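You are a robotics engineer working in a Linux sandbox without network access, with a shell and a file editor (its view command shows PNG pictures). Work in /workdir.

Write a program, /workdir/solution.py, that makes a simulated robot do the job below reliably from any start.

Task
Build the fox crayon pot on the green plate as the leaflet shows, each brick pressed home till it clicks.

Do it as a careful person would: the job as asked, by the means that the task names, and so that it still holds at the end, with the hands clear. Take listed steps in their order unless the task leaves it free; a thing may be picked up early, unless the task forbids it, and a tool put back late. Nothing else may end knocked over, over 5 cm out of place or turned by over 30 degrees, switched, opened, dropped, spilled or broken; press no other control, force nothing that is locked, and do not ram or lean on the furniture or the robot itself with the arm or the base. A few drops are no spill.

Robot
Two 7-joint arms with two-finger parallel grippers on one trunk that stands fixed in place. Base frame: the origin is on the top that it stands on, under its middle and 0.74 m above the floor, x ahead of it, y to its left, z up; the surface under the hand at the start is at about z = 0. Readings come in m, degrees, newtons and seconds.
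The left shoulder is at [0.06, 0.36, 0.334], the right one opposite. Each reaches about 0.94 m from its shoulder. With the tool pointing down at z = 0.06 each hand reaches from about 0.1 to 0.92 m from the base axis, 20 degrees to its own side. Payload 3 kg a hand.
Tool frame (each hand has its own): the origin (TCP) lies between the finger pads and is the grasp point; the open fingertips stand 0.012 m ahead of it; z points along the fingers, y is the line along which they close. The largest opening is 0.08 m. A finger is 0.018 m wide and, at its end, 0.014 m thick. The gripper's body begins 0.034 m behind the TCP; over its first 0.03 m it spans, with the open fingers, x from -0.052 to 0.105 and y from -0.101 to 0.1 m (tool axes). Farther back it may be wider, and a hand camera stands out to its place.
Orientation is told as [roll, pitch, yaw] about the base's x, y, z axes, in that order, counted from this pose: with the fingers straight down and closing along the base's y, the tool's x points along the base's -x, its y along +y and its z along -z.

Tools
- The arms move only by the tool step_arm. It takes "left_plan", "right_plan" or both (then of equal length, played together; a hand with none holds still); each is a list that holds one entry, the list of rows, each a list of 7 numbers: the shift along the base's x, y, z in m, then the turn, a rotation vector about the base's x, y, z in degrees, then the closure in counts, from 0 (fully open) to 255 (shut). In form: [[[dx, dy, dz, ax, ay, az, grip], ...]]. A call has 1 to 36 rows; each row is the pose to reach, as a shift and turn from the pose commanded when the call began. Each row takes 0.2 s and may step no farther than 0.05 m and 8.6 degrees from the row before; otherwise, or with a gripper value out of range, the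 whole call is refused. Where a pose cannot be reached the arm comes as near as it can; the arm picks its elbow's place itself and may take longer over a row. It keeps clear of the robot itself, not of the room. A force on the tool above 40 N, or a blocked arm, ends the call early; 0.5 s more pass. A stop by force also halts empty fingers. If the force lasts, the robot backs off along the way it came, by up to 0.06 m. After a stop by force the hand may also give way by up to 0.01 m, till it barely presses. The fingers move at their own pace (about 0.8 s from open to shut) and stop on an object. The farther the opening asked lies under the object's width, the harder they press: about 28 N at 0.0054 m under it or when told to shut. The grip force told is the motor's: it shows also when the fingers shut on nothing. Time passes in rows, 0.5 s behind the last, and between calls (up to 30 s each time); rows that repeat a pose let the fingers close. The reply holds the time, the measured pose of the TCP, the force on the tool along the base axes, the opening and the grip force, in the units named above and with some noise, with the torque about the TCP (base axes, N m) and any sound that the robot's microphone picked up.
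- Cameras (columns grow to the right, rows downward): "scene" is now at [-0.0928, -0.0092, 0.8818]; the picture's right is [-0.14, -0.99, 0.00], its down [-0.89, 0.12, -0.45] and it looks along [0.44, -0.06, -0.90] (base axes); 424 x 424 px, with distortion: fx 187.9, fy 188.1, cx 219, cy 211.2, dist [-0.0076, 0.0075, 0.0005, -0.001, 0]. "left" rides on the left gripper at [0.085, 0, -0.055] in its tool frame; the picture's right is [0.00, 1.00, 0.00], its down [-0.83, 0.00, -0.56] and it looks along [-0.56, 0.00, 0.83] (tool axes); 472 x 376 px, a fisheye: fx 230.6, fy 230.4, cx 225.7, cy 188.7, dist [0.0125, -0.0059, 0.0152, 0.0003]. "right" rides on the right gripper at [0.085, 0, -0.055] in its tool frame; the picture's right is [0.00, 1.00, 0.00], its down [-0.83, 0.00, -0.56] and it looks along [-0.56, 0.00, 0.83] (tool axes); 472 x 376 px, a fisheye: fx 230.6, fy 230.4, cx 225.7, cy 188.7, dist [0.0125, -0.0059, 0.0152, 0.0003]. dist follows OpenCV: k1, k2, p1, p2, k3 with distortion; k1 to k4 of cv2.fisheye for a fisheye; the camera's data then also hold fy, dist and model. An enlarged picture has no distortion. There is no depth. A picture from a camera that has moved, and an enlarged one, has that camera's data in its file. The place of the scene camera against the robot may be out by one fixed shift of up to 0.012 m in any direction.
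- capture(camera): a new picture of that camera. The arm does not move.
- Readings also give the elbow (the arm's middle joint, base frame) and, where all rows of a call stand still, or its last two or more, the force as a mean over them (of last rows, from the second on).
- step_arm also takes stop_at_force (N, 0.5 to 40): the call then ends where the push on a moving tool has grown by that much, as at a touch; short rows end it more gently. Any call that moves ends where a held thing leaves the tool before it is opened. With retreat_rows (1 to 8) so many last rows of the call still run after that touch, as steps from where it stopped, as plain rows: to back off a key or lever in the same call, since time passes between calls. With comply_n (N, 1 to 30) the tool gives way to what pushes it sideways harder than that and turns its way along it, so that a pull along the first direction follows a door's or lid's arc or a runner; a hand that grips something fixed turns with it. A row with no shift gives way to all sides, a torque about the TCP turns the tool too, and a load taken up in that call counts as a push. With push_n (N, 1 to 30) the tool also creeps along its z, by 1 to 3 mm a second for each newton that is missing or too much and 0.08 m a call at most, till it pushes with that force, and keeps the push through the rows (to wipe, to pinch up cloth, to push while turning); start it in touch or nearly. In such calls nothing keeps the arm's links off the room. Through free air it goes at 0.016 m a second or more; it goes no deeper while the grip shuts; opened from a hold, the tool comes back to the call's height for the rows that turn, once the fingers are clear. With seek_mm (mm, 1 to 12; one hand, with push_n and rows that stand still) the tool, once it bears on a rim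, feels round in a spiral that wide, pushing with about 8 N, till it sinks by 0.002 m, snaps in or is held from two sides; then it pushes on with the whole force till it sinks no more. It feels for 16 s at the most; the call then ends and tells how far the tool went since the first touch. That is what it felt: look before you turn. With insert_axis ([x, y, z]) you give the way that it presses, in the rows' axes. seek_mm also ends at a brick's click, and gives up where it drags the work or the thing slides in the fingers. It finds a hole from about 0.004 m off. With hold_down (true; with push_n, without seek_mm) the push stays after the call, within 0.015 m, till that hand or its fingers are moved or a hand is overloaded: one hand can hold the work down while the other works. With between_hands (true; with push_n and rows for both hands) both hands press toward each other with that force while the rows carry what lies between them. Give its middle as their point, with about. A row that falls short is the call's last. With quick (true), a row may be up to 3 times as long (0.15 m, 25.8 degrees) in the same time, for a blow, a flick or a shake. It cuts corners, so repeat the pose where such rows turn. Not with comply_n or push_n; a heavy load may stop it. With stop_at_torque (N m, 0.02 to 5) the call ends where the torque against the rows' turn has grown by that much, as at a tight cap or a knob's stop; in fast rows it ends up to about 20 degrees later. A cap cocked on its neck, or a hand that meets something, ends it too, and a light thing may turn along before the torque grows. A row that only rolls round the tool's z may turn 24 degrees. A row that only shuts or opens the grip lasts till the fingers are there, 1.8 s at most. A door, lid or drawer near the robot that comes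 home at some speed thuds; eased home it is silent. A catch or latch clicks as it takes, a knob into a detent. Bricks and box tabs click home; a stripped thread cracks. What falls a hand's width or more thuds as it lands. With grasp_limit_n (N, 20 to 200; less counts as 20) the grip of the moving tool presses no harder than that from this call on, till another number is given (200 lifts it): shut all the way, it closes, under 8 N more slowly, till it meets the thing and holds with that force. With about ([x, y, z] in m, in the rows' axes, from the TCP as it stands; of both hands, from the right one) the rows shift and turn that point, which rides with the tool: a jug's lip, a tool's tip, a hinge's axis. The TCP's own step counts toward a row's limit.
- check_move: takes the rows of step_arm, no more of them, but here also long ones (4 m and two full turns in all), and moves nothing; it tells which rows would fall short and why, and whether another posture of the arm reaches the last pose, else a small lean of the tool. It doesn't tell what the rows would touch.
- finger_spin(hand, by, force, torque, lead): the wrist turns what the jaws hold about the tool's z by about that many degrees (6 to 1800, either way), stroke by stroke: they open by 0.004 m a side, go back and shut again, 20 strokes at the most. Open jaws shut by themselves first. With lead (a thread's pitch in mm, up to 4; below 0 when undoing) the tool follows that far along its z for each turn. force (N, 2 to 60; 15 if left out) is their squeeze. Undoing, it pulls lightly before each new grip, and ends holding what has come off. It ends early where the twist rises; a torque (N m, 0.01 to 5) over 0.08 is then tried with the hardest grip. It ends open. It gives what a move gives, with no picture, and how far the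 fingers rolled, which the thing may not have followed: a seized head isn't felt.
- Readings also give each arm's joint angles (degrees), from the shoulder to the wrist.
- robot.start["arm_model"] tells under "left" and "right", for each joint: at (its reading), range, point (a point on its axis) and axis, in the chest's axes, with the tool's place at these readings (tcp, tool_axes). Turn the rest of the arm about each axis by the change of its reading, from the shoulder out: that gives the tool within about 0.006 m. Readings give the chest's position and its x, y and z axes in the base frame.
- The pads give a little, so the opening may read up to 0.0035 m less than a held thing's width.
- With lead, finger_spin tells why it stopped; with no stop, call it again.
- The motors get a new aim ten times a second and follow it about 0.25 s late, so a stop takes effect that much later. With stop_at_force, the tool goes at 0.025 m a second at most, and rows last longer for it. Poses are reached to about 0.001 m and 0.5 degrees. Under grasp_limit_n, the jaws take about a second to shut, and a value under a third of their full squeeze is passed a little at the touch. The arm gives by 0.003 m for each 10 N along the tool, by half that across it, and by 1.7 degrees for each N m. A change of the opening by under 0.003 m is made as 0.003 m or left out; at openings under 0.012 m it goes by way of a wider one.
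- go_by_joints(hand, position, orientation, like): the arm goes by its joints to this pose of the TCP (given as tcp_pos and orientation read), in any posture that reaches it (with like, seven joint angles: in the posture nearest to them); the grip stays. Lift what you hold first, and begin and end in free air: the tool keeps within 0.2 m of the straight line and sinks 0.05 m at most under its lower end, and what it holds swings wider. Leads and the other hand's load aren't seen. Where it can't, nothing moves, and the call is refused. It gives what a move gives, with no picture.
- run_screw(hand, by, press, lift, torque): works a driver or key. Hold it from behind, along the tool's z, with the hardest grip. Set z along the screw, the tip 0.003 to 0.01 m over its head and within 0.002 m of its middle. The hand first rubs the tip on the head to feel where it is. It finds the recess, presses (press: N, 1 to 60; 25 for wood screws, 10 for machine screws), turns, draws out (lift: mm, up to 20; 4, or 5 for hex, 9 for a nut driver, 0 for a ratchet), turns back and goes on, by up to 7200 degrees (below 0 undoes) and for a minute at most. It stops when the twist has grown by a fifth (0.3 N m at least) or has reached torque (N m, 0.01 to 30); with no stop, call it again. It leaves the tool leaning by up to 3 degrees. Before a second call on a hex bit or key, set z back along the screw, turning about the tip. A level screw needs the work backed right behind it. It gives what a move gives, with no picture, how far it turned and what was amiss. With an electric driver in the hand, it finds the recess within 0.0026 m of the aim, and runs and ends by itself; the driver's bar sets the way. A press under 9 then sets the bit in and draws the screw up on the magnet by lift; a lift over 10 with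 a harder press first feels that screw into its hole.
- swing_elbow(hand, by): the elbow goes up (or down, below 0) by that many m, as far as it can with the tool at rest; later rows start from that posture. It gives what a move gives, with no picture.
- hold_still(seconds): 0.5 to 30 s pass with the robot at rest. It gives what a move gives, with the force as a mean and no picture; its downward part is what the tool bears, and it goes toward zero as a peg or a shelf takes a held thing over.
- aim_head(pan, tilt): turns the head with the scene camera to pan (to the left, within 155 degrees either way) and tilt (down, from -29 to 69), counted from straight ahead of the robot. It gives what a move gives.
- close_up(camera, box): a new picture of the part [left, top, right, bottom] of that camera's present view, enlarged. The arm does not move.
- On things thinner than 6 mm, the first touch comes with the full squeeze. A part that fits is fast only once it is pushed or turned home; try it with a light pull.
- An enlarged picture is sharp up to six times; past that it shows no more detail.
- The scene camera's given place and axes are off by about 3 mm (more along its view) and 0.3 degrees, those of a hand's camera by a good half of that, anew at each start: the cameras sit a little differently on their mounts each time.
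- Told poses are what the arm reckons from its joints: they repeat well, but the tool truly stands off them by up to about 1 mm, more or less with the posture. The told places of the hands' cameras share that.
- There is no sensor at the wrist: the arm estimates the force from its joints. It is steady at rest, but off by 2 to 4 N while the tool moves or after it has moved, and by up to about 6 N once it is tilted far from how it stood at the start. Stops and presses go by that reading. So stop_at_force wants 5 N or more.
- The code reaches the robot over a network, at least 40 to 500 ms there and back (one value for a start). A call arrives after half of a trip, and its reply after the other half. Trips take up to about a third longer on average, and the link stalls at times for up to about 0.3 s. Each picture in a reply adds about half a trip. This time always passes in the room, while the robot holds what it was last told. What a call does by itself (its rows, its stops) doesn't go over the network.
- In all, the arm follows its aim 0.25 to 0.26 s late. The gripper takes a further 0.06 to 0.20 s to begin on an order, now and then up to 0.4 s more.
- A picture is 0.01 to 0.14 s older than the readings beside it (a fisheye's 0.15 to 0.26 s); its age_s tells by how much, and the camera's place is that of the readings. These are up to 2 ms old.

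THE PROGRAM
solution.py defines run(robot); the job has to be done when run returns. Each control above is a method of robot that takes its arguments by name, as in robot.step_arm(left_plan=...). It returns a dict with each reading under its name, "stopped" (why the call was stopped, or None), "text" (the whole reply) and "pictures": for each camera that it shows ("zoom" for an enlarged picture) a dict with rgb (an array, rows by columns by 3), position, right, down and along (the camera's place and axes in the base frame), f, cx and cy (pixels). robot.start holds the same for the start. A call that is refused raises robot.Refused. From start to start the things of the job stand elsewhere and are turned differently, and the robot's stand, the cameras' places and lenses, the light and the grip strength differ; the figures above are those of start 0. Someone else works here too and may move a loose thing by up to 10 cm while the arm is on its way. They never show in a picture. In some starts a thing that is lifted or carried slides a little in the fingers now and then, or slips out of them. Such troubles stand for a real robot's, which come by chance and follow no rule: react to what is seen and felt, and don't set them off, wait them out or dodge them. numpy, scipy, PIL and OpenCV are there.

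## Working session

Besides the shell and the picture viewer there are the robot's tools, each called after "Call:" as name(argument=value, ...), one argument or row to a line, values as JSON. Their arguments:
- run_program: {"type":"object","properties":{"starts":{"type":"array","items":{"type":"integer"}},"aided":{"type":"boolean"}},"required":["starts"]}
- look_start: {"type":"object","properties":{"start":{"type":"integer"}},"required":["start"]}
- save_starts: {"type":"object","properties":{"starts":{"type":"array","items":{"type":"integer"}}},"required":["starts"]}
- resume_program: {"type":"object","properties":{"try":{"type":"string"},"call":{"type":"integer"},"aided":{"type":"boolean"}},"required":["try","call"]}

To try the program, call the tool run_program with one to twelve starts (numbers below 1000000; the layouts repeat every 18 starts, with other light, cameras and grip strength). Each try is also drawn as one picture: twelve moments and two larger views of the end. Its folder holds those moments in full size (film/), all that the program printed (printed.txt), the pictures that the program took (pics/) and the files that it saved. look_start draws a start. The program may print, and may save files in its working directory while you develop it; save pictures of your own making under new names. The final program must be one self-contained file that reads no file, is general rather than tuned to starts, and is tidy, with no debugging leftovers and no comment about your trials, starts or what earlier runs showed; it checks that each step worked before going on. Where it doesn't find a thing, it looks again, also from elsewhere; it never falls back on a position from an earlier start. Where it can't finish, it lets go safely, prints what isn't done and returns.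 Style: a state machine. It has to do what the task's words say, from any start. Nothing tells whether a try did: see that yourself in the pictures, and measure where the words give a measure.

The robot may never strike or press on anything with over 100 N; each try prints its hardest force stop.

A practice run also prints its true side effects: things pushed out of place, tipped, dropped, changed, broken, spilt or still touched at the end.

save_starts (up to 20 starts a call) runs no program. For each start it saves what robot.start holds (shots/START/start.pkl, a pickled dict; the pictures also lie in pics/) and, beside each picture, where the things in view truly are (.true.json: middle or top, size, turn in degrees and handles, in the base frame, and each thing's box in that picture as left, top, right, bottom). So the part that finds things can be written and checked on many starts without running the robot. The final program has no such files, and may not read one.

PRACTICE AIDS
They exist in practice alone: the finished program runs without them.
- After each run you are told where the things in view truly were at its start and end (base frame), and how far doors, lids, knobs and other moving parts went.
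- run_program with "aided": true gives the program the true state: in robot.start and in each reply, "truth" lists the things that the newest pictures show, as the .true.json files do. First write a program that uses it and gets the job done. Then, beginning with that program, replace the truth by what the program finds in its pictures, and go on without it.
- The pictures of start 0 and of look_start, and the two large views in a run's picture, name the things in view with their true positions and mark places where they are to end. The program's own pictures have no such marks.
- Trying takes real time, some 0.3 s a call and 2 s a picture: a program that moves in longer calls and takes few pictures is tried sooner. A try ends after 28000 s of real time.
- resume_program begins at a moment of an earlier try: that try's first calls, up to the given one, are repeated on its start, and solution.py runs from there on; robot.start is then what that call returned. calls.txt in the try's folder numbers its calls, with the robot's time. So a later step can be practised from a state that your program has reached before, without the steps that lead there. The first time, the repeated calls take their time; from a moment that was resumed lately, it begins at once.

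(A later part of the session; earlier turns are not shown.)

View /tmp/m.png

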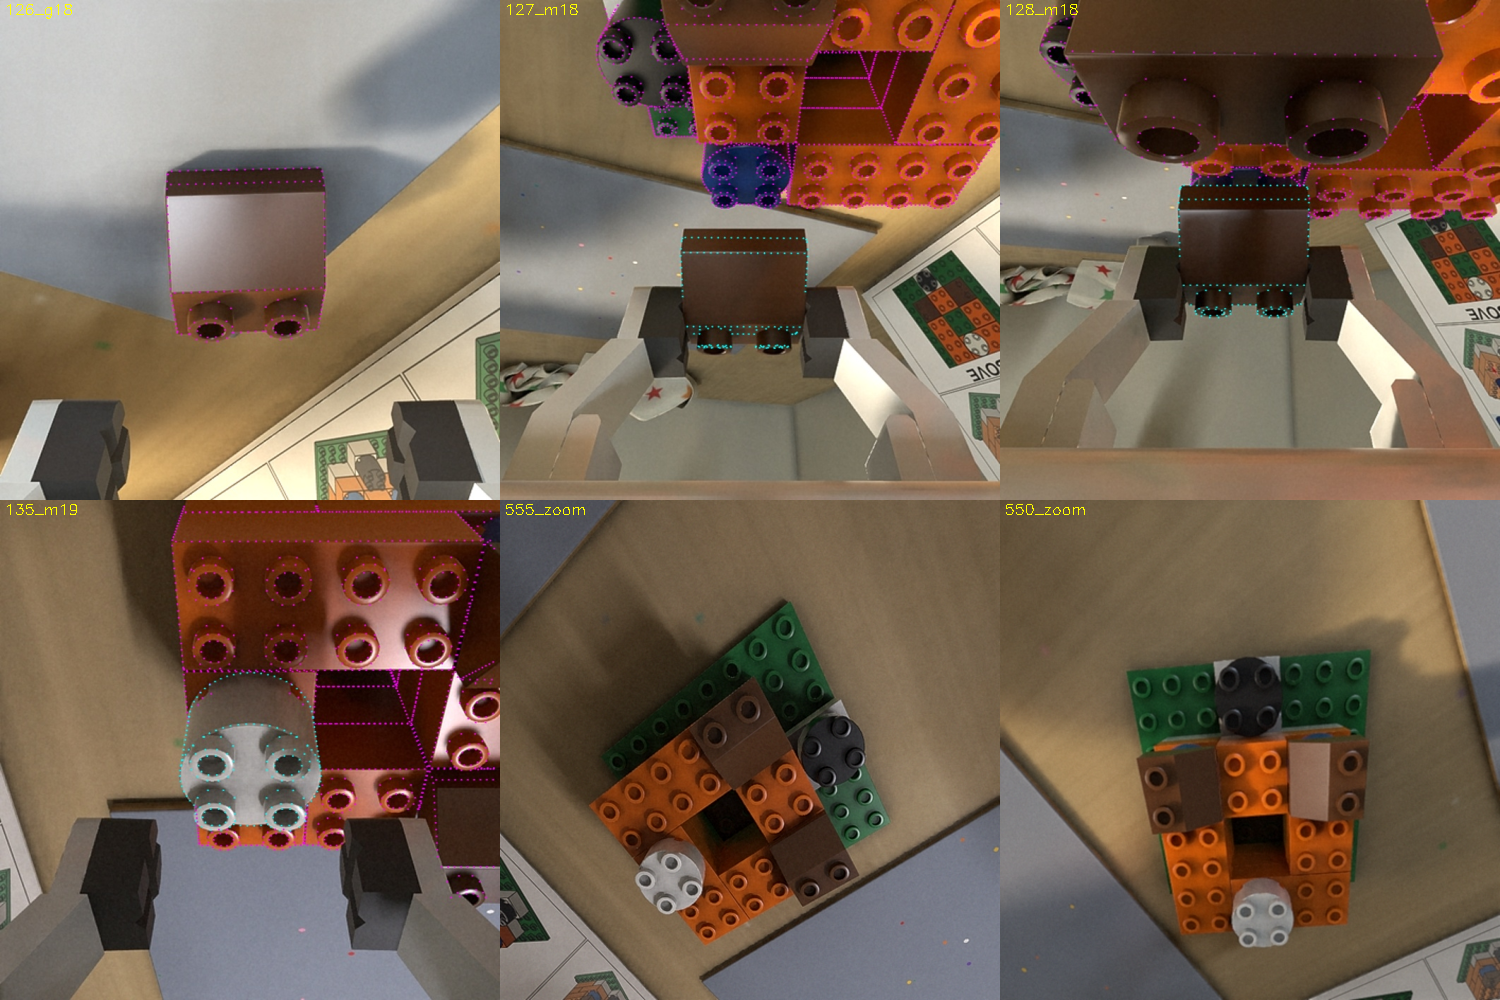

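```bash
cd /workdir/dev && wc -l p*.py xlib.py && cat p1_geometry.py p2_fit.py
```

```text
  254 p1_geometry.py
  190 p2_fit.py
  217 p3_find.py
  168 p4_arm.py
  224 p5_plan.py
  481 p6_job.py
   17 xlib.py
 1551 total
import re
from collections import Counter
from functools import cache, cached_property
from itertools import product

import cv2
import numpy as np
from scipy.spatial.transform import Rotation

# ---------------------------------------------------------------- geometry

PITCH = 0.016
BRICK_H = 0.0192
PLATE_H = 0.0064
STUD_H = 0.0042
STUD_R = 0.00463
BORE_R = 0.00287
PLAY = 0.00015
SLOPE_LIP = 0.004
MAT_H = 0.006
UP = np.array([0.0, 0.0, 1.0])


def pose(position=(0, 0, 0), yaw=0.0, turn=None):
    """A 4 x 4 pose from a place and either a yaw (degrees) or a rotation matrix."""
    out = np.eye(4)
    out[:3, :3] = rotation([0, 0, yaw]) if turn is None else turn
    out[:3, 3] = position
    return out


def rotation(vector):
    return Rotation.from_rotvec(np.asarray(vector, float), degrees=True).as_matrix()


def turn_between(start, end):
    """The rotation vector (degrees, base axes) that takes one pose to another."""
    return Rotation.from_matrix(end[:3, :3] @ start[:3, :3].T).as_rotvec(degrees=True)


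def moved(frame, shift=(0, 0, 0), turn=(0, 0, 0)):
    """The pose shifted along, and turned on the spot about, the base's axes."""
    return pose(frame[:3, 3] + shift, turn=rotation(turn) @ frame[:3, :3])


def raised(frame, height):
    """The pose lifted to this height, unless it is higher already."""
    return moved(frame, max(0.0, height - frame[2, 3]) * UP)


def apply(frame, points):
    return np.asarray(points, float) @ frame[:3, :3].T + frame[:3, 3]


def yaw_of(frame):
    return np.degrees(np.arctan2(frame[1, 0], frame[0, 0]))


def tilt_of(frame):
    return np.degrees(np.arccos(np.clip(frame[2, 2], -1, 1)))


def wrap(angle, period=360.0):
    return (angle + period / 2) % period - period / 2


def unit(vectors):
    return vectors / (np.linalg.norm(vectors, axis=-1, keepdims=True) + 1e-12)


def box_planes(low, high):
    """Half-spaces n . p <= d of a box, as rows [n, d]."""
    return np.vstack([np.c_[np.eye(3), high], np.c_[-np.eye(3), -np.asarray(low, float)]])


def moved_planes(frame, planes):
    normals = planes[:, :3] @ frame[:3, :3].T
    return np.c_[normals, planes[:, 3] + normals @ frame[:3, 3]]


def behind_solids(points, eye, solids):
    """Which points have a convex solid between them and the eye."""
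    hidden = np.zeros(len(points), bool)
    rays = unit(eye - points)
    for planes in solids:
        room = planes[:, 3] - 0.00015 - points @ planes[:, :3].T
        rate = rays @ planes[:, :3].T + 1e-12
        reach = room / rate
        enter = np.where(rate < 0, reach, 0).max(1)
        leave = np.where(rate > 0, reach, np.linalg.norm(eye - points, axis=1)[:, None]).min(1)
        hidden |= np.maximum(enter, 0) < leave
    return hidden


def behind_studs(points, eye, studs):
    """Which points have an upright stud between them and an eye above."""
    if len(studs) == 0:
        return np.zeros(len(points), bool)
    rays = unit(eye - points)
    rise = np.maximum(rays[:, 2:], 1e-3)
    low = np.maximum((studs[:, 2] - points[:, 2:]) / rise, 0)
    high = (studs[:, 2] + STUD_H - 0.0002 - points[:, 2:]) / rise
    dx, dy = studs[:, 0] - points[:, :1], studs[:, 1] - points[:, 1:2]
    flat = (rays[:, :2] ** 2).sum(1, keepdims=True) + 1e-9
    nearest = np.clip((dx * rays[:, :1] + dy * rays[:, 1:2]) / flat, low, high)
    miss = np.hypot(dx - nearest * rays[:, :1], dy - nearest * rays[:, 1:2])
    return ((high > low) & (miss < STUD_R - 0.0002)).any(1)


def line_samples(start, end, spacing=0.0016):
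    start, end = np.asarray(start, float), np.asarray(end, float)
    count = max(2, int(np.linalg.norm(end - start) / spacing))
    points = start + (np.arange(count)[:, None] + 0.5) / count * (end - start)
    return np.c_[points, np.tile(unit(end - start), (count, 1))]


def circle_samples(centre, radius, count):
    angles = (np.arange(count) + 0.5) * 2 * np.pi / count
    cos, sin, zero = np.cos(angles), np.sin(angles), np.zeros(count)
    return np.c_[centre + radius * np.c_[cos, sin, zero], -sin, cos, zero]


class Shape:
    """Edges (rows of place and direction), convex solids and studs of a rigid thing."""

    def __init__(self, edges, solids, studs, drums=(), half=(0.0, 0.0)):
        self.body_edges = edges
        self.solids = solids
        self.studs = np.asarray(studs, float).reshape(-1, 3)
        self.drums = list(drums)
        self.half = np.asarray(half)
        rings = [circle_samples(stud + [0, 0, height], radius, count) for stud in self.studs
                 for height, radius, count in ((STUD_H, STUD_R, 12), (STUD_H, BORE_R, 10), (0, STUD_R, 8))]
        self.edges = np.vstack([edges] + rings)
        self.on_stud = np.arange(len(self.edges)) >= len(edges)

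    @cached_property
    def skin(self):
        """Points on the edges and on the faces that look up."""
        line = np.arange(-0.062, 0.063, 0.004)
        grid = np.stack(np.meshgrid(line, line, [0.0]), -1).reshape(-1, 3)
        points = [self.edges[:, :3]]
        for planes in self.solids:
            roofs = planes[planes[:, 2] > 0.1]
            tops = grid + ((roofs[:, 3] - grid @ roofs[:, :3].T) / roofs[:, 2]).min(1, keepdims=True) * UP
            points.append(tops[(tops @ planes[:, :3].T < planes[:, 3] + 1e-6).all(1)])
        return np.vstack(points)

    def solids_at(self, frame):
        return [moved_planes(frame, planes) for planes in self.solids]

    def outline(self, frame, eye, screens=()):
        """The edges that an eye sees of the shape in this pose, in the shape's own axes."""
        inverse = np.linalg.inv(frame)
        eye = apply(inverse, eye)
        edges = [self.edges]
        for foot in self.drums:
            sight = eye[:2] - foot[:2]
            if np.linalg.norm(sight) > 2 * PITCH:
                side = np.arccos((PITCH - PLAY) / np.linalg.norm(sight))
                for angle in np.arctan2(sight[1], sight[0]) + np.array([-side, side]):
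                    start = foot + (PITCH - PLAY) * np.array([np.cos(angle), np.sin(angle), 0])
                    edges.append(line_samples(start, start + BRICK_H * UP))
        edges = np.vstack(edges)
        on_stud = np.r_[self.on_stud, np.zeros(len(edges) - len(self.edges), bool)]
        solids = self.solids + [moved_planes(inverse, planes) for planes in screens]
        shown = np.flatnonzero(~behind_solids(edges[:, :3], eye, solids))
        shown = shown[~behind_studs(edges[shown, :3], eye, self.studs)]
        return edges[shown], on_stud[shown]


def stud_grid(columns, rows, height):
    return [((i - (columns - 1) / 2) * PITCH, (j - (rows - 1) / 2) * PITCH, height)
            for i in range(columns) for j in range(rows)]


def prism(profile, half_width):
    """Edges and half-spaces of an anticlockwise x-z profile drawn out along y."""
    edges, planes = [], [[0, 1, 0, half_width], [0, -1, 0, half_width]]
    for (x0, z0), (x1, z1) in zip(profile, profile[1:] + profile[:1]):
        edges.append(line_samples((x0, -half_width, z0), (x0, half_width, z0)))
        edges += [line_samples((x0, y, z0), (x1, y, z1)) for y in (-half_width, half_width)]
        normal = unit(np.array([z1 - z0, 0, x0 - x1]))
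        planes.append([*normal, normal @ (x0, 0, z0)])
    return np.vstack(edges), [np.array(planes)]


def block_shape(columns, rows, height):
    x, y = columns * PITCH / 2 - PLAY, rows * PITCH / 2 - PLAY
    return Shape(*prism([(-x, 0), (x, 0), (x, height), (-x, height)], y),
                 stud_grid(columns, rows, height), half=(x, y))


def slope_shape():
    """The studs stand on the -x half and the roof falls toward +x."""
    x = PITCH - PLAY
    profile = [(-x, 0), (x, 0), (x, SLOPE_LIP), (0, BRICK_H), (-x, BRICK_H)]
    return Shape(*prism(profile, x), stud_grid(2, 2, BRICK_H)[:2], half=(x, x))


def round_shape():
    radius = PITCH - PLAY
    edges = np.vstack([circle_samples(height * UP, radius, 60) for height in (0, BRICK_H)])
    walls = circle_samples(np.zeros(3), 1.0, 30)[:, :3]
    planes = np.vstack([np.c_[walls, np.full(30, radius)], [[0, 0, 1, BRICK_H], [0, 0, -1, 0]]])
    return Shape(edges, [planes], stud_grid(2, 2, BRICK_H), [np.zeros(3)], (radius, radius))


def joined(parts):
    """One shape from (shape, pose) pairs, without the studs that other parts cover."""
    edges = [np.c_[apply(frame, shape.body_edges[:, :3]), shape.body_edges[:, 3:] @ frame[:3, :3].T]
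             for shape, frame in parts]
    solids = [planes for shape, frame in parts for planes in shape.solids_at(frame)]
    studs = np.vstack([apply(frame, shape.studs) for shape, frame in parts])
    covered = np.any([((studs + 0.002 * UP) @ planes[:, :3].T < planes[:, 3]).all(1) for planes in solids], 0)
    drums = [apply(frame, foot) for shape, frame in parts for foot in shape.drums]
    return Shape(np.vstack(edges), solids, studs[~covered], drums, parts[0][0].half)


SHAPES = {"long": block_shape(4, 2, BRICK_H), "square": block_shape(2, 2, BRICK_H),
          "round": round_shape(), "slope": slope_shape(), "plate": block_shape(8, 8, PLATE_H)}

SYMMETRY = {"long": (0, 180), "square": (0, 90, 180, 270), "round": (0, 90, 180, 270), "slope": (0,)}


# ---------------------------------------------------------------- the model that the leaflet shows

class Slot:
    """A brick's place on the plate: u studs from the left edge and v from the nose's edge."""

    def __init__(self, step, colour, kind, u, v, layer, yaw=0):
        self.colour, self.kind = colour, kind
        self.name = f"step {step}: {colour} {kind} brick at studs ({u}, {v})"
        self.frame = pose(((u - 4) * PITCH, (v - 4) * PITCH, PLATE_H + layer * BRICK_H), yaw)


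MODEL = [Slot(*row) for row in (
    (2, "white", "long", 4, 2, 0, 90),
    (3, "white", "square", 2, 3, 0), (3, "white", "square", 6, 3, 0),
    (4, "orange", "square", 2, 5, 0), (4, "orange", "long", 6, 6, 0, 90), (4, "orange", "long", 3, 7, 0),
    (5, "orange", "long", 6, 4, 1, 90), (5, "orange", "long", 3, 3, 1),
    (6, "orange", "long", 2, 6, 1, 90), (6, "orange", "long", 5, 7, 1),
    (7, "black", "round", 4, 1, 1),
    (8, "orange", "long", 6, 6, 2, 90), (8, "orange", "long", 3, 7, 2), (8, "orange", "square", 2, 5, 2),
    (9, "orange", "square", 4, 3, 2),
    (10, "blue", "round", 2, 3, 2), (10, "blue", "round", 6, 3, 2),
    (11, "brown", "slope", 2, 3, 3), (11, "brown", "slope", 6, 3, 3, 180),
    (12, "white", "round", 4, 7, 3))]


@cache
def work_shape(count):
    """The plate with so many of the model's bricks on it."""
    return joined([(SHAPES["plate"], pose())] + [(SHAPES[slot.kind], slot.frame) for slot in MODEL[:count]])

# ---------------------------------------------------------------- fitting shapes to pictures

def slopes_of(tone):
    """The products xx, xy and yy of a picture's slopes, summed over its colours."""
    gx = cv2.Scharr(tone, cv2.CV_32F, 1, 0, scale=1 / 32)
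    gy = cv2.Scharr(tone, cv2.CV_32F, 0, 1, scale=1 / 32)
    return (gx * gx).sum(2), (gx * gy).sum(2), (gy * gy).sum(2)


def grain_of(raw, smooth):
    """How much each pixel's tone scatters by chance, as told by all pixels of about its brightness."""
    rough = np.linalg.norm(raw - smooth, axis=2)
    level = cv2.blur(np.exp(-2 * smooth).sum(2), (3, 3)) ** 0.5
    order = np.argsort(level[::2, ::2].ravel())
    levels, roughs = (np.array_split(each[::2, ::2].ravel()[order], 10) for each in (level, rough))
    rates = [np.percentile(each, 30) / middle.mean() for each, middle in zip(roughs, levels)]
    return (level * np.interp(level, [each.mean() for each in levels], rates)).astype(np.float32)


class View:
    """An enlarged (pinhole) picture, with the solids that may stand in the way of its sight."""

    BINS = 12

    def __init__(self, picture, screens=()):
        self.rgb = np.asarray(picture["rgb"])
        self.eye = np.array(picture["position"], float)
        self.axes = unit(np.array([picture["right"], picture["down"], picture["along"]], float))
        self.f = float(picture["f"])
        self.centre = np.array([picture["cx"], picture["cy"]], float)
        self.screens = list(screens)
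        self.size = np.array(self.rgb.shape[1::-1])
        raw = self.rgb.astype(np.float32) + 20
        self.smooth = cv2.GaussianBlur(raw, (0, 0), 0.8)
        self.tone = np.log(self.smooth)
        self.grain = grain_of(np.log(raw), self.tone)
        self.maps = {}

    def project(self, points):
        seen = (points - self.eye) @ self.axes.T
        return self.centre + self.f * seen[..., :2] / np.maximum(seen[..., 2:], 1e-3)

    def on_plane(self, pixels, height):
        rays = np.concatenate([(pixels - self.centre) / self.f, np.ones_like(pixels[..., :1])], -1) @ self.axes
        return self.eye + rays * (height - self.eye[2]) / rays[..., 2:]

    def inside(self, pixels, margin=2):
        return ((pixels >= margin) & (pixels <= self.size - 1 - margin)).all(-1)

    def scale(self, point):
        """Pixels to the metre at this point."""
        return self.f / max((point - self.eye) @ self.axes[2], 1e-3)

    def normals(self, points, directions):
        along = unit(self.project(points + 1e-4 * directions) - self.project(points))
        return np.stack([-along[:, 1], along[:, 0]], 1)

    def edge_maps(self, blur):
        """For each direction, how clearly each pixel lies on an edge across it (0 to 1), spread by blur pixels."""
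        blur = round(2 * blur) / 2
        if blur not in self.maps:
            xx, xy, yy = slopes_of(self.tone)
            total = xx + yy + self.grain ** 2 + 0.02 ** 2
            maps = [((xx - yy) * np.cos(2 * angle) + 2 * xy * np.sin(2 * angle)) / total
                    for angle in np.arange(self.BINS) * np.pi / self.BINS]
            maps = [np.maximum(each, 0).astype(np.float32) ** 2 for each in maps]
            self.maps[blur] = np.array([cv2.GaussianBlur(each, (0, 0), blur) if blur else each for each in maps])
        return self.maps[blur]

    def edge_strength(self, pixels, normals, blur):
        bins = np.rint(np.arctan2(normals[:, 1], normals[:, 0]) / np.pi * self.BINS).astype(int) % self.BINS
        spots = np.clip(np.rint(pixels), 0, self.size - 1).astype(int)
        return self.edge_maps(blur)[bins, spots[..., 1], spots[..., 0]] * self.inside(pixels)

    def edges_near(self, pixels, normals, reach):
        """Offsets along the normals and strengths of the edges within reach of each pixel."""
        steps = np.arange(-np.ceil(2 * reach) - 2, np.ceil(2 * reach) + 3) / 2
        spots = (pixels[:, None] + steps[:, None] * normals[:, None]).astype(np.float32)
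        along = (1.3 * normals[:, None, ::-1] * [1, -1]).astype(np.float32)
        left, middle, right = (cv2.remap(self.smooth, each, None, cv2.INTER_CUBIC, borderMode=cv2.BORDER_REPLICATE)
                               for each in (spots - along, spots, spots + along))
        level = (left + middle + right) / 3
        rise = level[:, 2:] - level[:, :-2]
        slope = np.linalg.norm(rise / level.mean(1, keepdims=True), axis=2)
        before, here, after = slope[:, :-2], slope[:, 1:-1], slope[:, 2:]
        peak = (here > before) & (here >= after)
        offsets = steps[2:-2] + np.where(peak, 0.25 * (before - after) / np.minimum(before - 2 * here + after, -1e-9), 0)
        contrast = ((rise[:, 1:-1] / level[:, 2:-2]) ** 2).sum(2)
        askew = (((right - left) / level) ** 2).sum(2)[:, 2:-2]
        grain = cv2.remap(self.grain, spots, None, cv2.INTER_NEAREST, borderMode=cv2.BORDER_REPLICATE)[:, 2:-2]
        doubt = 0.023 ** 2 + (0.6 * grain) ** 2 + 0.18 * askew
        return offsets, peak * contrast ** 2 / (contrast ** 2 + doubt ** 2)


def seen_edges(view, shape, frame, most=900):
    """Up to so many visible edge samples of the shape that lie in the picture."""
    edges, on_stud = shape.outline(frame, view.eye, view.screens)
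    chosen = np.flatnonzero(view.inside(view.project(apply(frame, edges[:, :3])), 4))
    if len(chosen) > most:
        chosen = np.random.default_rng(0).choice(chosen, most, replace=False)
    return edges[chosen], on_stud[chosen]


def search(view, shape, frames, reach, step, most=300):
    """Each pose slid level to where its edges match the picture best: (score, pose) pairs, best first."""
    line = np.arange(-round(reach / step), round(reach / step) + 1) * step
    shifts = np.stack(np.meshgrid(line, line, [0.0]), -1).reshape(-1, 3)
    found = []
    for frame in frames:
        edges, _ = seen_edges(view, shape, frame, most)
        if len(edges) < 30:
            continue
        points = apply(frame, edges[:, :3])
        normals = view.normals(points, edges[:, 3:] @ frame[:3, :3].T)
        blur = 0.5 * step * view.scale(frames[0][:3, 3])
        scores = view.edge_strength(view.project(points + shifts[:, None]), normals, blur).mean(1)
        found.append((scores.max(), moved(frame, shifts[scores.argmax()])))
    return sorted(found, key=lambda pair: -pair[0])


def refine(views, shape, frame, slack, prior=None, start=0.001):
    """The pose drawn onto the nearest edges; slack (m, m, m, deg, deg, deg) says how far it may be from the prior."""
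    prior = frame if prior is None else prior
    stiffness = np.diag(1 / np.r_[slack[:3], np.radians(slack[3:])] ** 2)
    for width in start * np.array([1.0, 0.6, 0.35]):
        sights = []
        for view in views:
            edges, _ = seen_edges(view, shape, frame)
            if len(edges) < 20:
                continue
            points = apply(frame, edges[:, :3])
            pixels, normals = view.project(points), view.normals(points, edges[:, 3:] @ frame[:3, :3].T)
            spread = max(width * view.scale(points.mean(0)), 0.7)
            sights.append((view, edges[:, :3], pixels, normals, spread, *view.edges_near(pixels, normals, 3 * spread)))
        for _ in range(6):
            matrix = stiffness.copy()
            pull = stiffness @ np.r_[prior[:3, 3] - frame[:3, 3], np.radians(turn_between(frame, prior))]
            for view, local, pixels, normals, spread, offsets, strengths in sights:
                points = apply(frame, local)
                now = view.project(points)
                errors = offsets - ((now - pixels) * normals).sum(1, keepdims=True)
                votes = strengths * np.exp(-0.5 * (errors / spread) ** 2)
                total = votes.sum(1)
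                error = (votes * errors).sum(1) / (total + 1e-9)
                weight = total / (total + 0.3) * min(1.0, 150 / len(points)) / 0.7 ** 2
                across = normals @ view.axes[:2] * view.f - ((now - view.centre) * normals).sum(1)[:, None] * view.axes[2]
                across /= ((points - view.eye) @ view.axes[2])[:, None]
                rates = np.c_[across, np.cross(points - frame[:3, 3], across)]
                matrix += rates.T @ (rates * weight[:, None])
                pull += rates.T @ (weight * error)
            change = np.linalg.solve(matrix, pull)
            frame = moved(frame, change[:3], np.degrees(change[3:]))
    return frame


def match(view, shape, frame):
    """The share of the shape's visible edges that the picture bears out: of the body's, of the studs'."""
    edges, on_stud = seen_edges(view, shape, frame)
    if len(edges) < 20:
        return 0.0, 0.0
    points = apply(frame, edges[:, :3])
    pixels, normals = view.project(points), view.normals(points, edges[:, 3:] @ frame[:3, :3].T)
    spread = max(0.0003 * view.scale(points.mean(0)), 0.8)
    offsets, strengths = view.edges_near(pixels, normals, 2 * spread)
    hits = (strengths * np.exp(-0.5 * (offsets / spread) ** 2)).max(1)
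    return hits[~on_stud].sum() / max((~on_stud).sum(), 10), hits[on_stud].sum() / max(on_stud.sum(), 10)


def settle(view, shape, start, slack):
    """The fit that a start comes to rest in, and how well it matches."""
    fit = refine([view], shape, refine([view], shape, start, slack, start=0.0013), slack, start=0.0006)
    return fit, np.sqrt(np.prod(match(view, shape, fit)))


def locate(view, shape, frame, reach, turns=(0,), slack=(0.005, 0.005, 0.005, 3, 3, 3), enough=0.85):
    """The best fit within reach of a guessed pose, and how well it matches; it is shaken while that is not enough."""
    def better(best, starts, reach):
        fits = [settle(view, shape, start, slack) for _, start in search(view, shape, starts, reach, max(0.0008, reach / 12))[:2]]
        return max([best] + fits, key=lambda pair: pair[1])

    best = better((frame, 0.0), [moved(frame, turn=turn * UP) for turn in turns], reach)
    sight = unit(frame[:3, 3] - view.eye)
    crown = pose(shape.studs.mean(0))
    for depth, lean in ((0.003, (0, 0, 0)), (-0.003, (0, 0, 0)), *((0, (x, y, 0)) for x, y in ((6, 0), (-6, 0), (0, 6), (0, -6)))):
        if not 0.25 < best[1] < enough:
            break
        start = best[0] if best[1] > 0.6 else frame
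        best = better(best, [moved(start @ crown, depth * sight, lean) @ np.linalg.inv(crown)], 0.002 if best[1] > 0.6 else reach)
    return best
```

```bash
cd /workdir/dev && cat p3_find.py p4_arm.py
```

```text
# ---------------------------------------------------------------- finding things

LEVEL = np.array([0.004, 0.004, 0.003, 1.5, 1.5, 6.0])
LOOSE = np.array([0.006, 0.006, 0.004, 10.0, 10.0, 10.0])


class Brick:
    """A loose brick, with the colour shares from each picture that showed it."""

    def __init__(self, kind, frame, score, shares):
        self.kind, self.frame, self.score, self.shares = kind, frame, score, shares

    @property
    def colour(self):
        orange, blue, dark, brown, white = np.mean(self.shares, 0)
        if self.kind == "round" and dark > 0.7 and blue < 0.4:
            return "black"
        fitting = (("orange", orange > 0.15), ("blue", blue > 0.12 and self.kind == "round"),
                   ("brown", brown > 0.35 and self.kind == "slope"), ("white", white > 0.3), ("black", dark > 0.25))
        return next((colour for colour, fits in fitting if fits), "unknown")

    @property
    def shape(self):
        return SHAPES[self.kind]

    @property
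    def middle(self):
        return apply(self.frame, BRICK_H / 2 * UP)


def from_above(view, height, grain, reach=0.2):
    """The picture laid flat on a level plane: the image, each pixel's place and whether the picture covers it."""
    corners = view.on_plane(np.array([[0, 0], [1, 0], [0, 1], [1, 1], [0.5, 0.5]]) * (view.size - 1.0), height)
    low = np.maximum(corners.min(0), corners[4] - reach)
    high = np.minimum(corners.max(0), corners[4] + reach)
    x, y = np.meshgrid(np.arange(low[0], high[0], grain), np.arange(low[1], high[1], grain))
    places = np.stack([x, y, np.full_like(x, height)], -1)
    pixels = view.project(places).astype(np.float32)
    image = cv2.remap(view.rgb, pixels[..., 0], pixels[..., 1], cv2.INTER_LINEAR, borderMode=cv2.BORDER_REPLICATE)
    return image, places, view.inside(pixels)


def find_studs(view, height):
    """Places and strengths of the rings that studs at about this height show."""
    grain = 0.0005
    image, places, covered = from_above(view, height, grain)
    xx, xy, yy = slopes_of(cv2.GaussianBlur(np.log(image.astype(np.float32) + 25), (0, 0), 0.8))
    total = xx + yy + 4 * np.percentile((xx + yy)[covered], 35) + 0.02 ** 2
    u, v = np.meshgrid(*[np.arange(-12, 13) * grain] * 2)
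    radius, angle = np.hypot(u, v), np.arctan2(v, u)
    ring = sum(np.exp(-0.5 * ((radius - r) / 0.0005) ** 2) / r for r in (BORE_R, STUD_R))
    ring /= ring.sum()
    strength = (cv2.filter2D((xx - yy) / total, -1, ring * np.cos(2 * angle))
                + cv2.filter2D(2 * xy / total, -1, ring * np.sin(2 * angle))) * covered
    peaks = (strength >= cv2.dilate(strength, np.ones((15, 15), np.uint8))) & (strength > 0.4)
    return places[peaks], strength[peaks]


def brick_guesses(studs):
    """(kind, pose, studs used) for each way that a pair of studs and its neighbours could be one brick's."""
    gaps = np.linalg.norm(studs[:, None] - studs, axis=2)
    guesses = {}
    for i, j in np.argwhere(np.abs(gaps - PITCH) < 0.002):
        step = studs[j] - studs[i]
        yaw = np.degrees(np.arctan2(step[1], step[0]))
        between = (studs[i] + studs[j]) / 2 - (BRICK_H + STUD_H) * UP
        for kind, turn, offset, least in (("long", 0, (0, 0.5), 7), ("long", 0, (1, 0.5), 7), ("square", 0, (0, 0.5), 4),
                                          ("round", 0, (0, 0.5), 3), ("slope", 90, (0, 0.5), 2)):
            frame = pose(apply(pose(between, yaw), np.r_[offset, 0] * PITCH), yaw + turn)
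            misses = np.linalg.norm(apply(frame, SHAPES[kind].studs)[:, None, :2] - studs[:, :2], axis=2)
            used = frozenset(np.flatnonzero(misses.min(0) < 0.003))
            if len(used) >= least:
                guesses.setdefault((kind, used, i < j if len(used) == 2 else None), frame)
    return [(key[0], frame, key[1]) for key, frame in guesses.items()]


def body_pixels(view, shape, frame):
    """Masks of the picture: the shape's own pixels, and a band round it."""
    mask = np.zeros(view.rgb.shape[:2], np.uint8)
    corners = view.project(apply(frame, shape.body_edges[:, :3]))
    cv2.fillConvexPoly(mask, cv2.convexHull(np.rint(np.clip(corners, -5000, 5000)).astype(np.int32)), 1)
    millimetre = view.scale(frame[:3, 3]) / 1000
    inner = cv2.distanceTransform(mask, cv2.DIST_L2, 3) > millimetre
    outer = cv2.distanceTransform(1 - mask, cv2.DIST_L2, 3)
    return inner, (outer > 3 * millimetre) & (outer < 14 * millimetre)


def hue_and_fullness(rgb):
    hsv = cv2.cvtColor(np.asarray(rgb, np.float32).reshape(-1, 1, 3) / 255, cv2.COLOR_RGB2HSV)
    return hsv.reshape(np.shape(rgb)).transpose(-1, *range(np.ndim(rgb) - 1))


def colour_shares(view, shape, frame):
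    """The shares of the shape's pixels that are orange, blue, dark, brown and white, against the light round it."""
    inner, band = body_pixels(view, shape, frame)
    if inner.sum() < 30 or band.sum() < 30:
        return np.zeros(5)
    rgb = cv2.blur(view.rgb, (3, 3))[inner].astype(float)
    hue, fullness, _ = hue_and_fullness(rgb)
    around = np.median(view.rgb[band].max(1)) + 1.0
    value, warmth = rgb.max(1) / around, (rgb[:, 0] - rgb[:, 2]) / around
    reddish = np.abs(wrap(hue - 12)) < 20
    return np.mean([reddish & (fullness > 0.5) & (warmth > 0.75), rgb[:, 2] + 8 > 1.35 * (rgb[:, 0] + 8), value < 0.6,
                    reddish & (fullness > 0.25) & (value < 1.05), (fullness < 0.4) & (value > 0.9)], 1)


def fit_brick(view, kind, frame):
    """The brick that this guess settles on, upright or leaning."""
    shape = SHAPES[kind]
    guesses = [moved(frame, turn=(0, 0, turn)) for turn in (-4, 0, 4)]
    fits = []
    for _, start in search(view, shape, guesses, 0.002, 0.001, 150)[:1]:
        level = refine([view], shape, start, LEVEL)
        for fit in (level, refine([view], shape, start, LOOSE, start=0.0022)):
            fits.append((np.sqrt(np.prod(match(view, shape, fit))) - 0.002 * tilt_of(fit), fit))
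    score, frame = max(fits, key=lambda pair: pair[0], default=(0.0, frame))
    if 0.45 < score < 0.8:
        fit, better = locate(view, shape, frame, 0.002, slack=LOOSE, enough=0.8)
        score, frame = max((score, frame), (better - 0.002 * tilt_of(fit), fit), key=lambda pair: pair[0])
    shares = colour_shares(view, shape, frame)
    lowest = apply(frame, shape.body_edges[:, :3])[:, 2].min()
    if lowest < 0 or lowest > MAT_H and score < 0.8:
        sight = frame[:3, 3] - view.eye
        frame = moved(frame, sight / sight[2] * (np.clip(lowest, 0, MAT_H) - lowest))
    return Brick(kind, frame, score, [shares])


def overlap(first, second):
    """Whether two bricks would fill the same room."""
    for one, other in ((first, second), (second, first)):
        core = apply(one.frame, one.shape.studs * [1, 1, 0.5])
        if (np.abs(apply(np.linalg.inv(other.frame), core)[:, :2]) < other.shape.half).all(1).any():
            return True
    return False


def best_apart(bricks):
    """Of bricks that would fill the same room, the one that explains the most."""
    kept = []
    for brick in sorted(bricks, key=lambda each: -each.score - 0.025 * len(each.shape.studs)):
        if not any(overlap(brick, other) for other in kept):
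            kept.append(brick)
    return kept


def find_bricks(view, wanted):
    """The upright bricks whose studs show at wanted places."""
    studs, _ = find_studs(view, MAT_H / 2 + BRICK_H + STUD_H)
    guesses = brick_guesses(studs[wanted(studs)])
    bricks, taken = [], set()
    for size in range(8, 1, -1):
        fits = [(fit_brick(view, kind, frame), used) for kind, frame, used in guesses
                if len(used) == size and not used & taken]
        for brick, used in fits:
            if brick.score > 0.55 and (brick.colour, brick.kind) in {(slot.colour, slot.kind) for slot in MODEL}:
                bricks.append(brick)
                taken |= used
    return best_apart(bricks)


def find_plate(view):
    """The rough pose (up to quarter turns) of the largest green patch, or None."""
    image, places, covered = from_above(view, PLATE_H, 0.002, 0.35)
    hue, fullness, _ = hue_and_fullness(cv2.blur(image, (3, 3)))
    green = ((np.abs(hue - 130) < 40) & (fullness > 0.35) & covered).astype(np.uint8)
    green = cv2.morphologyEx(green, cv2.MORPH_OPEN, np.ones((2, 2), np.uint8))
    count, labels = cv2.connectedComponents(cv2.dilate(green, np.ones((5, 5), np.uint8)))
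    if count < 2:
        return None
    patch = (labels == np.bincount(labels[green > 0]).argmax()) & (green > 0)
    centre, sides, yaw = cv2.minAreaRect(1000 * places[patch][:, :2].astype(np.float32))
    return pose((centre[0] / 1000, centre[1] / 1000, 0), yaw) if min(sides) > 50 and max(sides) > 90 else None


class Leaflet:
    """The leaflet as an obstacle: it leans back, along the x axis of its frame, from its foot."""

    LEAN = np.tan(np.radians(29))

    def __init__(self, frame, half_width):
        self.frame, self.half_width = frame, half_width
        y, z = np.meshgrid(np.linspace(-half_width, half_width, 60), np.arange(0, 0.2, 0.006))
        self.skin = apply(frame, np.c_[z.ravel() * self.LEAN, y.ravel(), z.ravel()])

    def covers(self, points):
        local = apply(np.linalg.inv(self.frame), points)
        return (local[..., 0] > 0) & (np.abs(local[..., 1]) < self.half_width + 0.1)

    def backed_off(self, tool):
        """The tool's pose drawn back till the hand can turn freely."""
        x, y, z = apply(np.linalg.inv(self.frame), tool[:3, 3])
        excess = x + 0.12 - (z + 0.034) * self.LEAN if abs(y) < self.half_width + 0.12 else 0.0
        return moved(tool, -max(excess, 0.0) * self.frame[:3, 0])


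def find_leaflet(view, plate):
    """The leaflet, from the line behind the plate where the table gives way to white paper, or None."""
    along = np.arange(-0.4, 0.4, 0.004)
    depths = np.arange(0.06, 0.4, 0.002)
    best = None
    for yaw in range(-16, 17):
        frame = pose(plate[:3, 3] * [1, 1, 0], yaw)
        pixels = view.project(apply(frame, np.stack(np.meshgrid(depths, along, [0.0]), -1)[:, :, 0])).astype(np.float32)
        blue = cv2.blur(cv2.remap(view.tone[..., 2], pixels[..., 0], pixels[..., 1], cv2.INTER_LINEAR), (3, 3))
        covered = view.inside(pixels, 4)
        rise = (blue[:, 4:] - blue[:, :-4]) * (covered[:, 4:] & covered[:, :-4])
        scores = np.percentile(rise[np.abs(along) < 0.15], 30, axis=0)
        if best is None or scores.max() > best[0]:
            best = scores.max(), frame, depths[scores.argmax() + 2], rise[:, scores.argmax()]
    score, frame, depth, rise = best
    if score < 0.15:
        return None
    paper = along[cv2.medianBlur(rise.astype(np.float32)[:, None], 5)[:, 0] > 0.4 * score]
    runs = np.split(paper, np.flatnonzero(np.diff(paper) > 0.06) + 1)
    run = max(runs, key=len)
    return Leaflet(frame @ pose((depth - 0.003, (run[0] + run[-1]) / 2, 0)), (run[-1] - run[0]) / 2 + 0.02)


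# ---------------------------------------------------------------- the arms

TOOL_DOWN = np.diag([-1.0, 1.0, -1.0])
FINGERTIP = 0.012
FULL_OPENING = 0.08
HAND_BODY = [([-0.026, -0.104, -0.06], [0.026, 0.104, -0.032]), ([-0.036, -0.107, -0.13], [0.036, 0.107, -0.06]),
             ([-0.055, -0.019, -0.085], [-0.025, 0.019, -0.035])]
HAND_CAMERA = ([0.063, -0.017, -0.09], [0.107, 0.017, -0.043])


def corners_of(boxes):
    return np.array([corner for box in boxes for corner in product(*zip(*box))])


HAND_CORNERS = corners_of(HAND_BODY + [HAND_CAMERA])


def tool_pose(position, yaw, pitch=0.0):
    return pose(position, turn=rotation([0, 0, yaw]) @ rotation([0, pitch, 0]) @ TOOL_DOWN)


def tool_yaw(frame):
    return np.degrees(np.arctan2(-frame[0, 1], frame[1, 1]))


def finger_boxes(closed, opened):
    """The room that the fingers sweep between two openings, as (low, high) boxes in the tool's axes."""
    boxes = []
    for inner, outer, half, back, front in ((0.0, 0.014, 0.009, -0.007, FINGERTIP), (0.006, 0.021, 0.010, -0.017, -0.007),
                                            (0.008, 0.027, 0.011, -0.034, -0.017)):
        boxes.append(([-half, closed / 2 + inner, back], [half, opened / 2 + outer, front]))
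        boxes.append(([-half, -opened / 2 - outer, back], [half, -closed / 2 - inner, front]))
    return boxes


class Arm:
    """One arm with its hand camera. Both arms keep the newest readings in one shared dict."""

    def __init__(self, robot, side, readings):
        self.robot, self.side, self.readings = robot, side, readings
        self.sign = 1 if side == "left" else -1
        self.shoulder = np.array(robot.start["chest position"]) + robot.start["arm_model"][side]["point"][0]
        self.lens = robot.start["pictures"][side]
        axes = np.array([self.lens["right"], self.lens["down"], self.lens["along"]])
        self.camera = np.linalg.inv(self.pose) @ pose(self.lens["position"], turn=axes.T)
        self.mount_error = np.zeros(3)
        self.aim = self.pose
        self.grip = 0
        self.snaps = []

    def reading(self, name):
        return self.readings[f"{self.side}_{name}"]

    @property
    def pose(self):
        turn = Rotation.from_euler("xyz", self.reading("orientation"), degrees=True).as_matrix()
        return pose(self.reading("tcp_pos"), turn=turn @ TOOL_DOWN)

    @property
    def opening(self):
        return self.reading("gripper_width")

    def bearing(self, place):
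        """The level distance and the direction (degrees) of a place from the shoulder."""
        x, y = place[:2] - self.shoulder[:2]
        return np.hypot(x, y), np.degrees(np.arctan2(y, x))

    def winding(self, tool):
        """How far (degrees) the wrist is wound from the middle of its range."""
        return wrap(tool_yaw(tool) - self.bearing(tool[:3, 3])[1] + self.sign * 45)

    def spin(self, start, end):
        """The turn about the vertical from one pose to the other, the way that the wrist can go."""
        return self.winding(end) - self.winding(start) + self.bearing(end[:3, 3])[1] - self.bearing(start[:3, 3])[1]

    def stretch(self, tool):
        """About how far the wrist is from the shoulder."""
        axis = tool[:3, 2]
        flange = tool[:3, 3] - 0.207 * axis - self.shoulder
        outward = flange * [1, 1, 0]
        return np.linalg.norm(flange - 0.088 * unit(outward - (outward @ axis) * axis))

    def unfolded(self, tool, least=0.24):
        """The pose shifted away from the shoulder till the elbow is clear of its limit."""
        outward = unit((tool[:3, 3] - self.shoulder) * [1, 1, 0])
        while self.stretch(tool) < least:
            tool = moved(tool, 0.005 * outward)
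        return tool

    def path(self, start, targets, pace, turn_pace=8.0):
        """Poses through the targets, no more than a row apart."""
        poses = []
        for end in targets:
            spin = self.spin(start, end)
            lean = turn_between(start, moved(end, turn=(0, 0, -spin)))
            shift = end[:3, 3] - start[:3, 3]
            least = min(self.stretch(start), self.stretch(end), 0.24) - 0.01
            count = int(np.ceil(max(np.linalg.norm(shift) / pace, np.hypot(spin, np.linalg.norm(lean)) / turn_pace) - 0.01))
            poses += [self.unfolded(moved(moved(start, shift * part, lean * part), turn=(0, 0, spin * part)), least)
                      for part in np.linspace(0, 1, count + 1)[1:]]
            start = end
        return poses

    def rows(self, poses):
        return [[*map(float, np.r_[each[:3, 3] - self.aim[:3, 3], turn_between(self.aim, each)]), self.grip] for each in poses]

    def step(self, poses, **options):
        """Plays one row for each pose; False if the call was stopped."""
        reply = self.robot.step_arm(**{f"{self.side}_plan": [self.rows(poses)]}, **options)
        self.readings.update(reply)
        self.snaps += re.findall("click|pop", str(reply.get("heard")))
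        self.aim = self.pose if reply["stopped"] else poses[-1]
        st(self, reply)  #DBG
        return not reply["stopped"]

    def move(self, *targets, pace=0.04, **options):
        """Goes through the poses in free air and settles; False if it was stopped or fell short."""
        poses = self.path(self.aim, targets, pace) + [targets[-1]] * 2
        while poses:
            count = next((i for i, each in enumerate(poses[:36]) if np.linalg.norm(turn_between(self.aim, each)) > 160), 36)
            if not self.step(poses[:count], **options):
                return False
            poses = poses[count:]
        miss, skew = self.pose[:3, 3] - self.aim[:3, 3], turn_between(self.aim, self.pose)
        arrived = np.linalg.norm(miss) < 0.003 and np.linalg.norm(skew) < 2
        self.aim = moved(self.aim, 0.3 * miss, 0.3 * skew) if arrived else self.pose
        return arrived

    def reaches(self, *targets):
        """Whether the arm could go through the poses; the rows' turns are counted on past half a turn."""
        poses = self.path(self.aim, targets, 0.15, 45)[:36]
        spins = np.cumsum([self.spin(*pair) for pair in zip([self.aim] + poses, poses)])
        rows = self.rows(poses)
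        for row, spin in zip(rows, spins):
            turn = np.array(row[3:6])
            if abs(turn[2] - spin) > 180:
                row[3:6] = map(float, turn - 360 * unit(turn))
        text = self.robot.check_move(**{f"{self.side}_plan": [rows]})["text"]
        if "fall short" in text: log("   check", self.side, ps(targets[-1]), len(rows), text[:170])  #DBG
        return "fall short" not in text

    def aim_fingers(self, opening):
        """Sets the opening that the next rows ask for."""
        self.grip = int(round(255 * np.clip(1 - opening / FULL_OPENING, 0, 1)))

    def set_fingers(self, opening):
        self.aim_fingers(opening)
        self.step([self.aim])

    def look_at(self, centre, radius):
        """An enlarged picture of a ball of room, as far as the camera sees it."""
        camera = self.pose @ self.camera
        sight = unit(centre - camera[:3, 3])
        across = unit(np.cross(camera[:3, 1], sight))
        rim = centre + radius * np.array([across, -across, np.cross(sight, across), np.cross(across, sight)])
        seen = apply(np.linalg.inv(camera), rim)
        angles = np.arctan2(np.hypot(seen[:, 0], seen[:, 1]), seen[:, 2])
        pixels = [self.lens["cx"], self.lens["cy"]] + self.lens["f"] * angles[:, None] * unit(seen[:, :2])
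        height, width = np.shape(self.lens["rgb"])[:2]
        low = np.clip(pixels.min(0), (30, 0), (width - 70, height - 70))
        high = np.clip(pixels.max(0), low + 40, (width - 30, height - 30))
        picture = self.robot.close_up(camera=self.side, box=[int(value) for value in (*low, *high)])["pictures"]["zoom"]
        boxes = finger_boxes(self.opening, self.opening) + HAND_BODY[:1]
        view = View(picture, [moved_planes(self.pose, box_planes(*box)) for box in boxes])
        view.eye -= self.pose[:3, :3] @ self.mount_error
        return view
```

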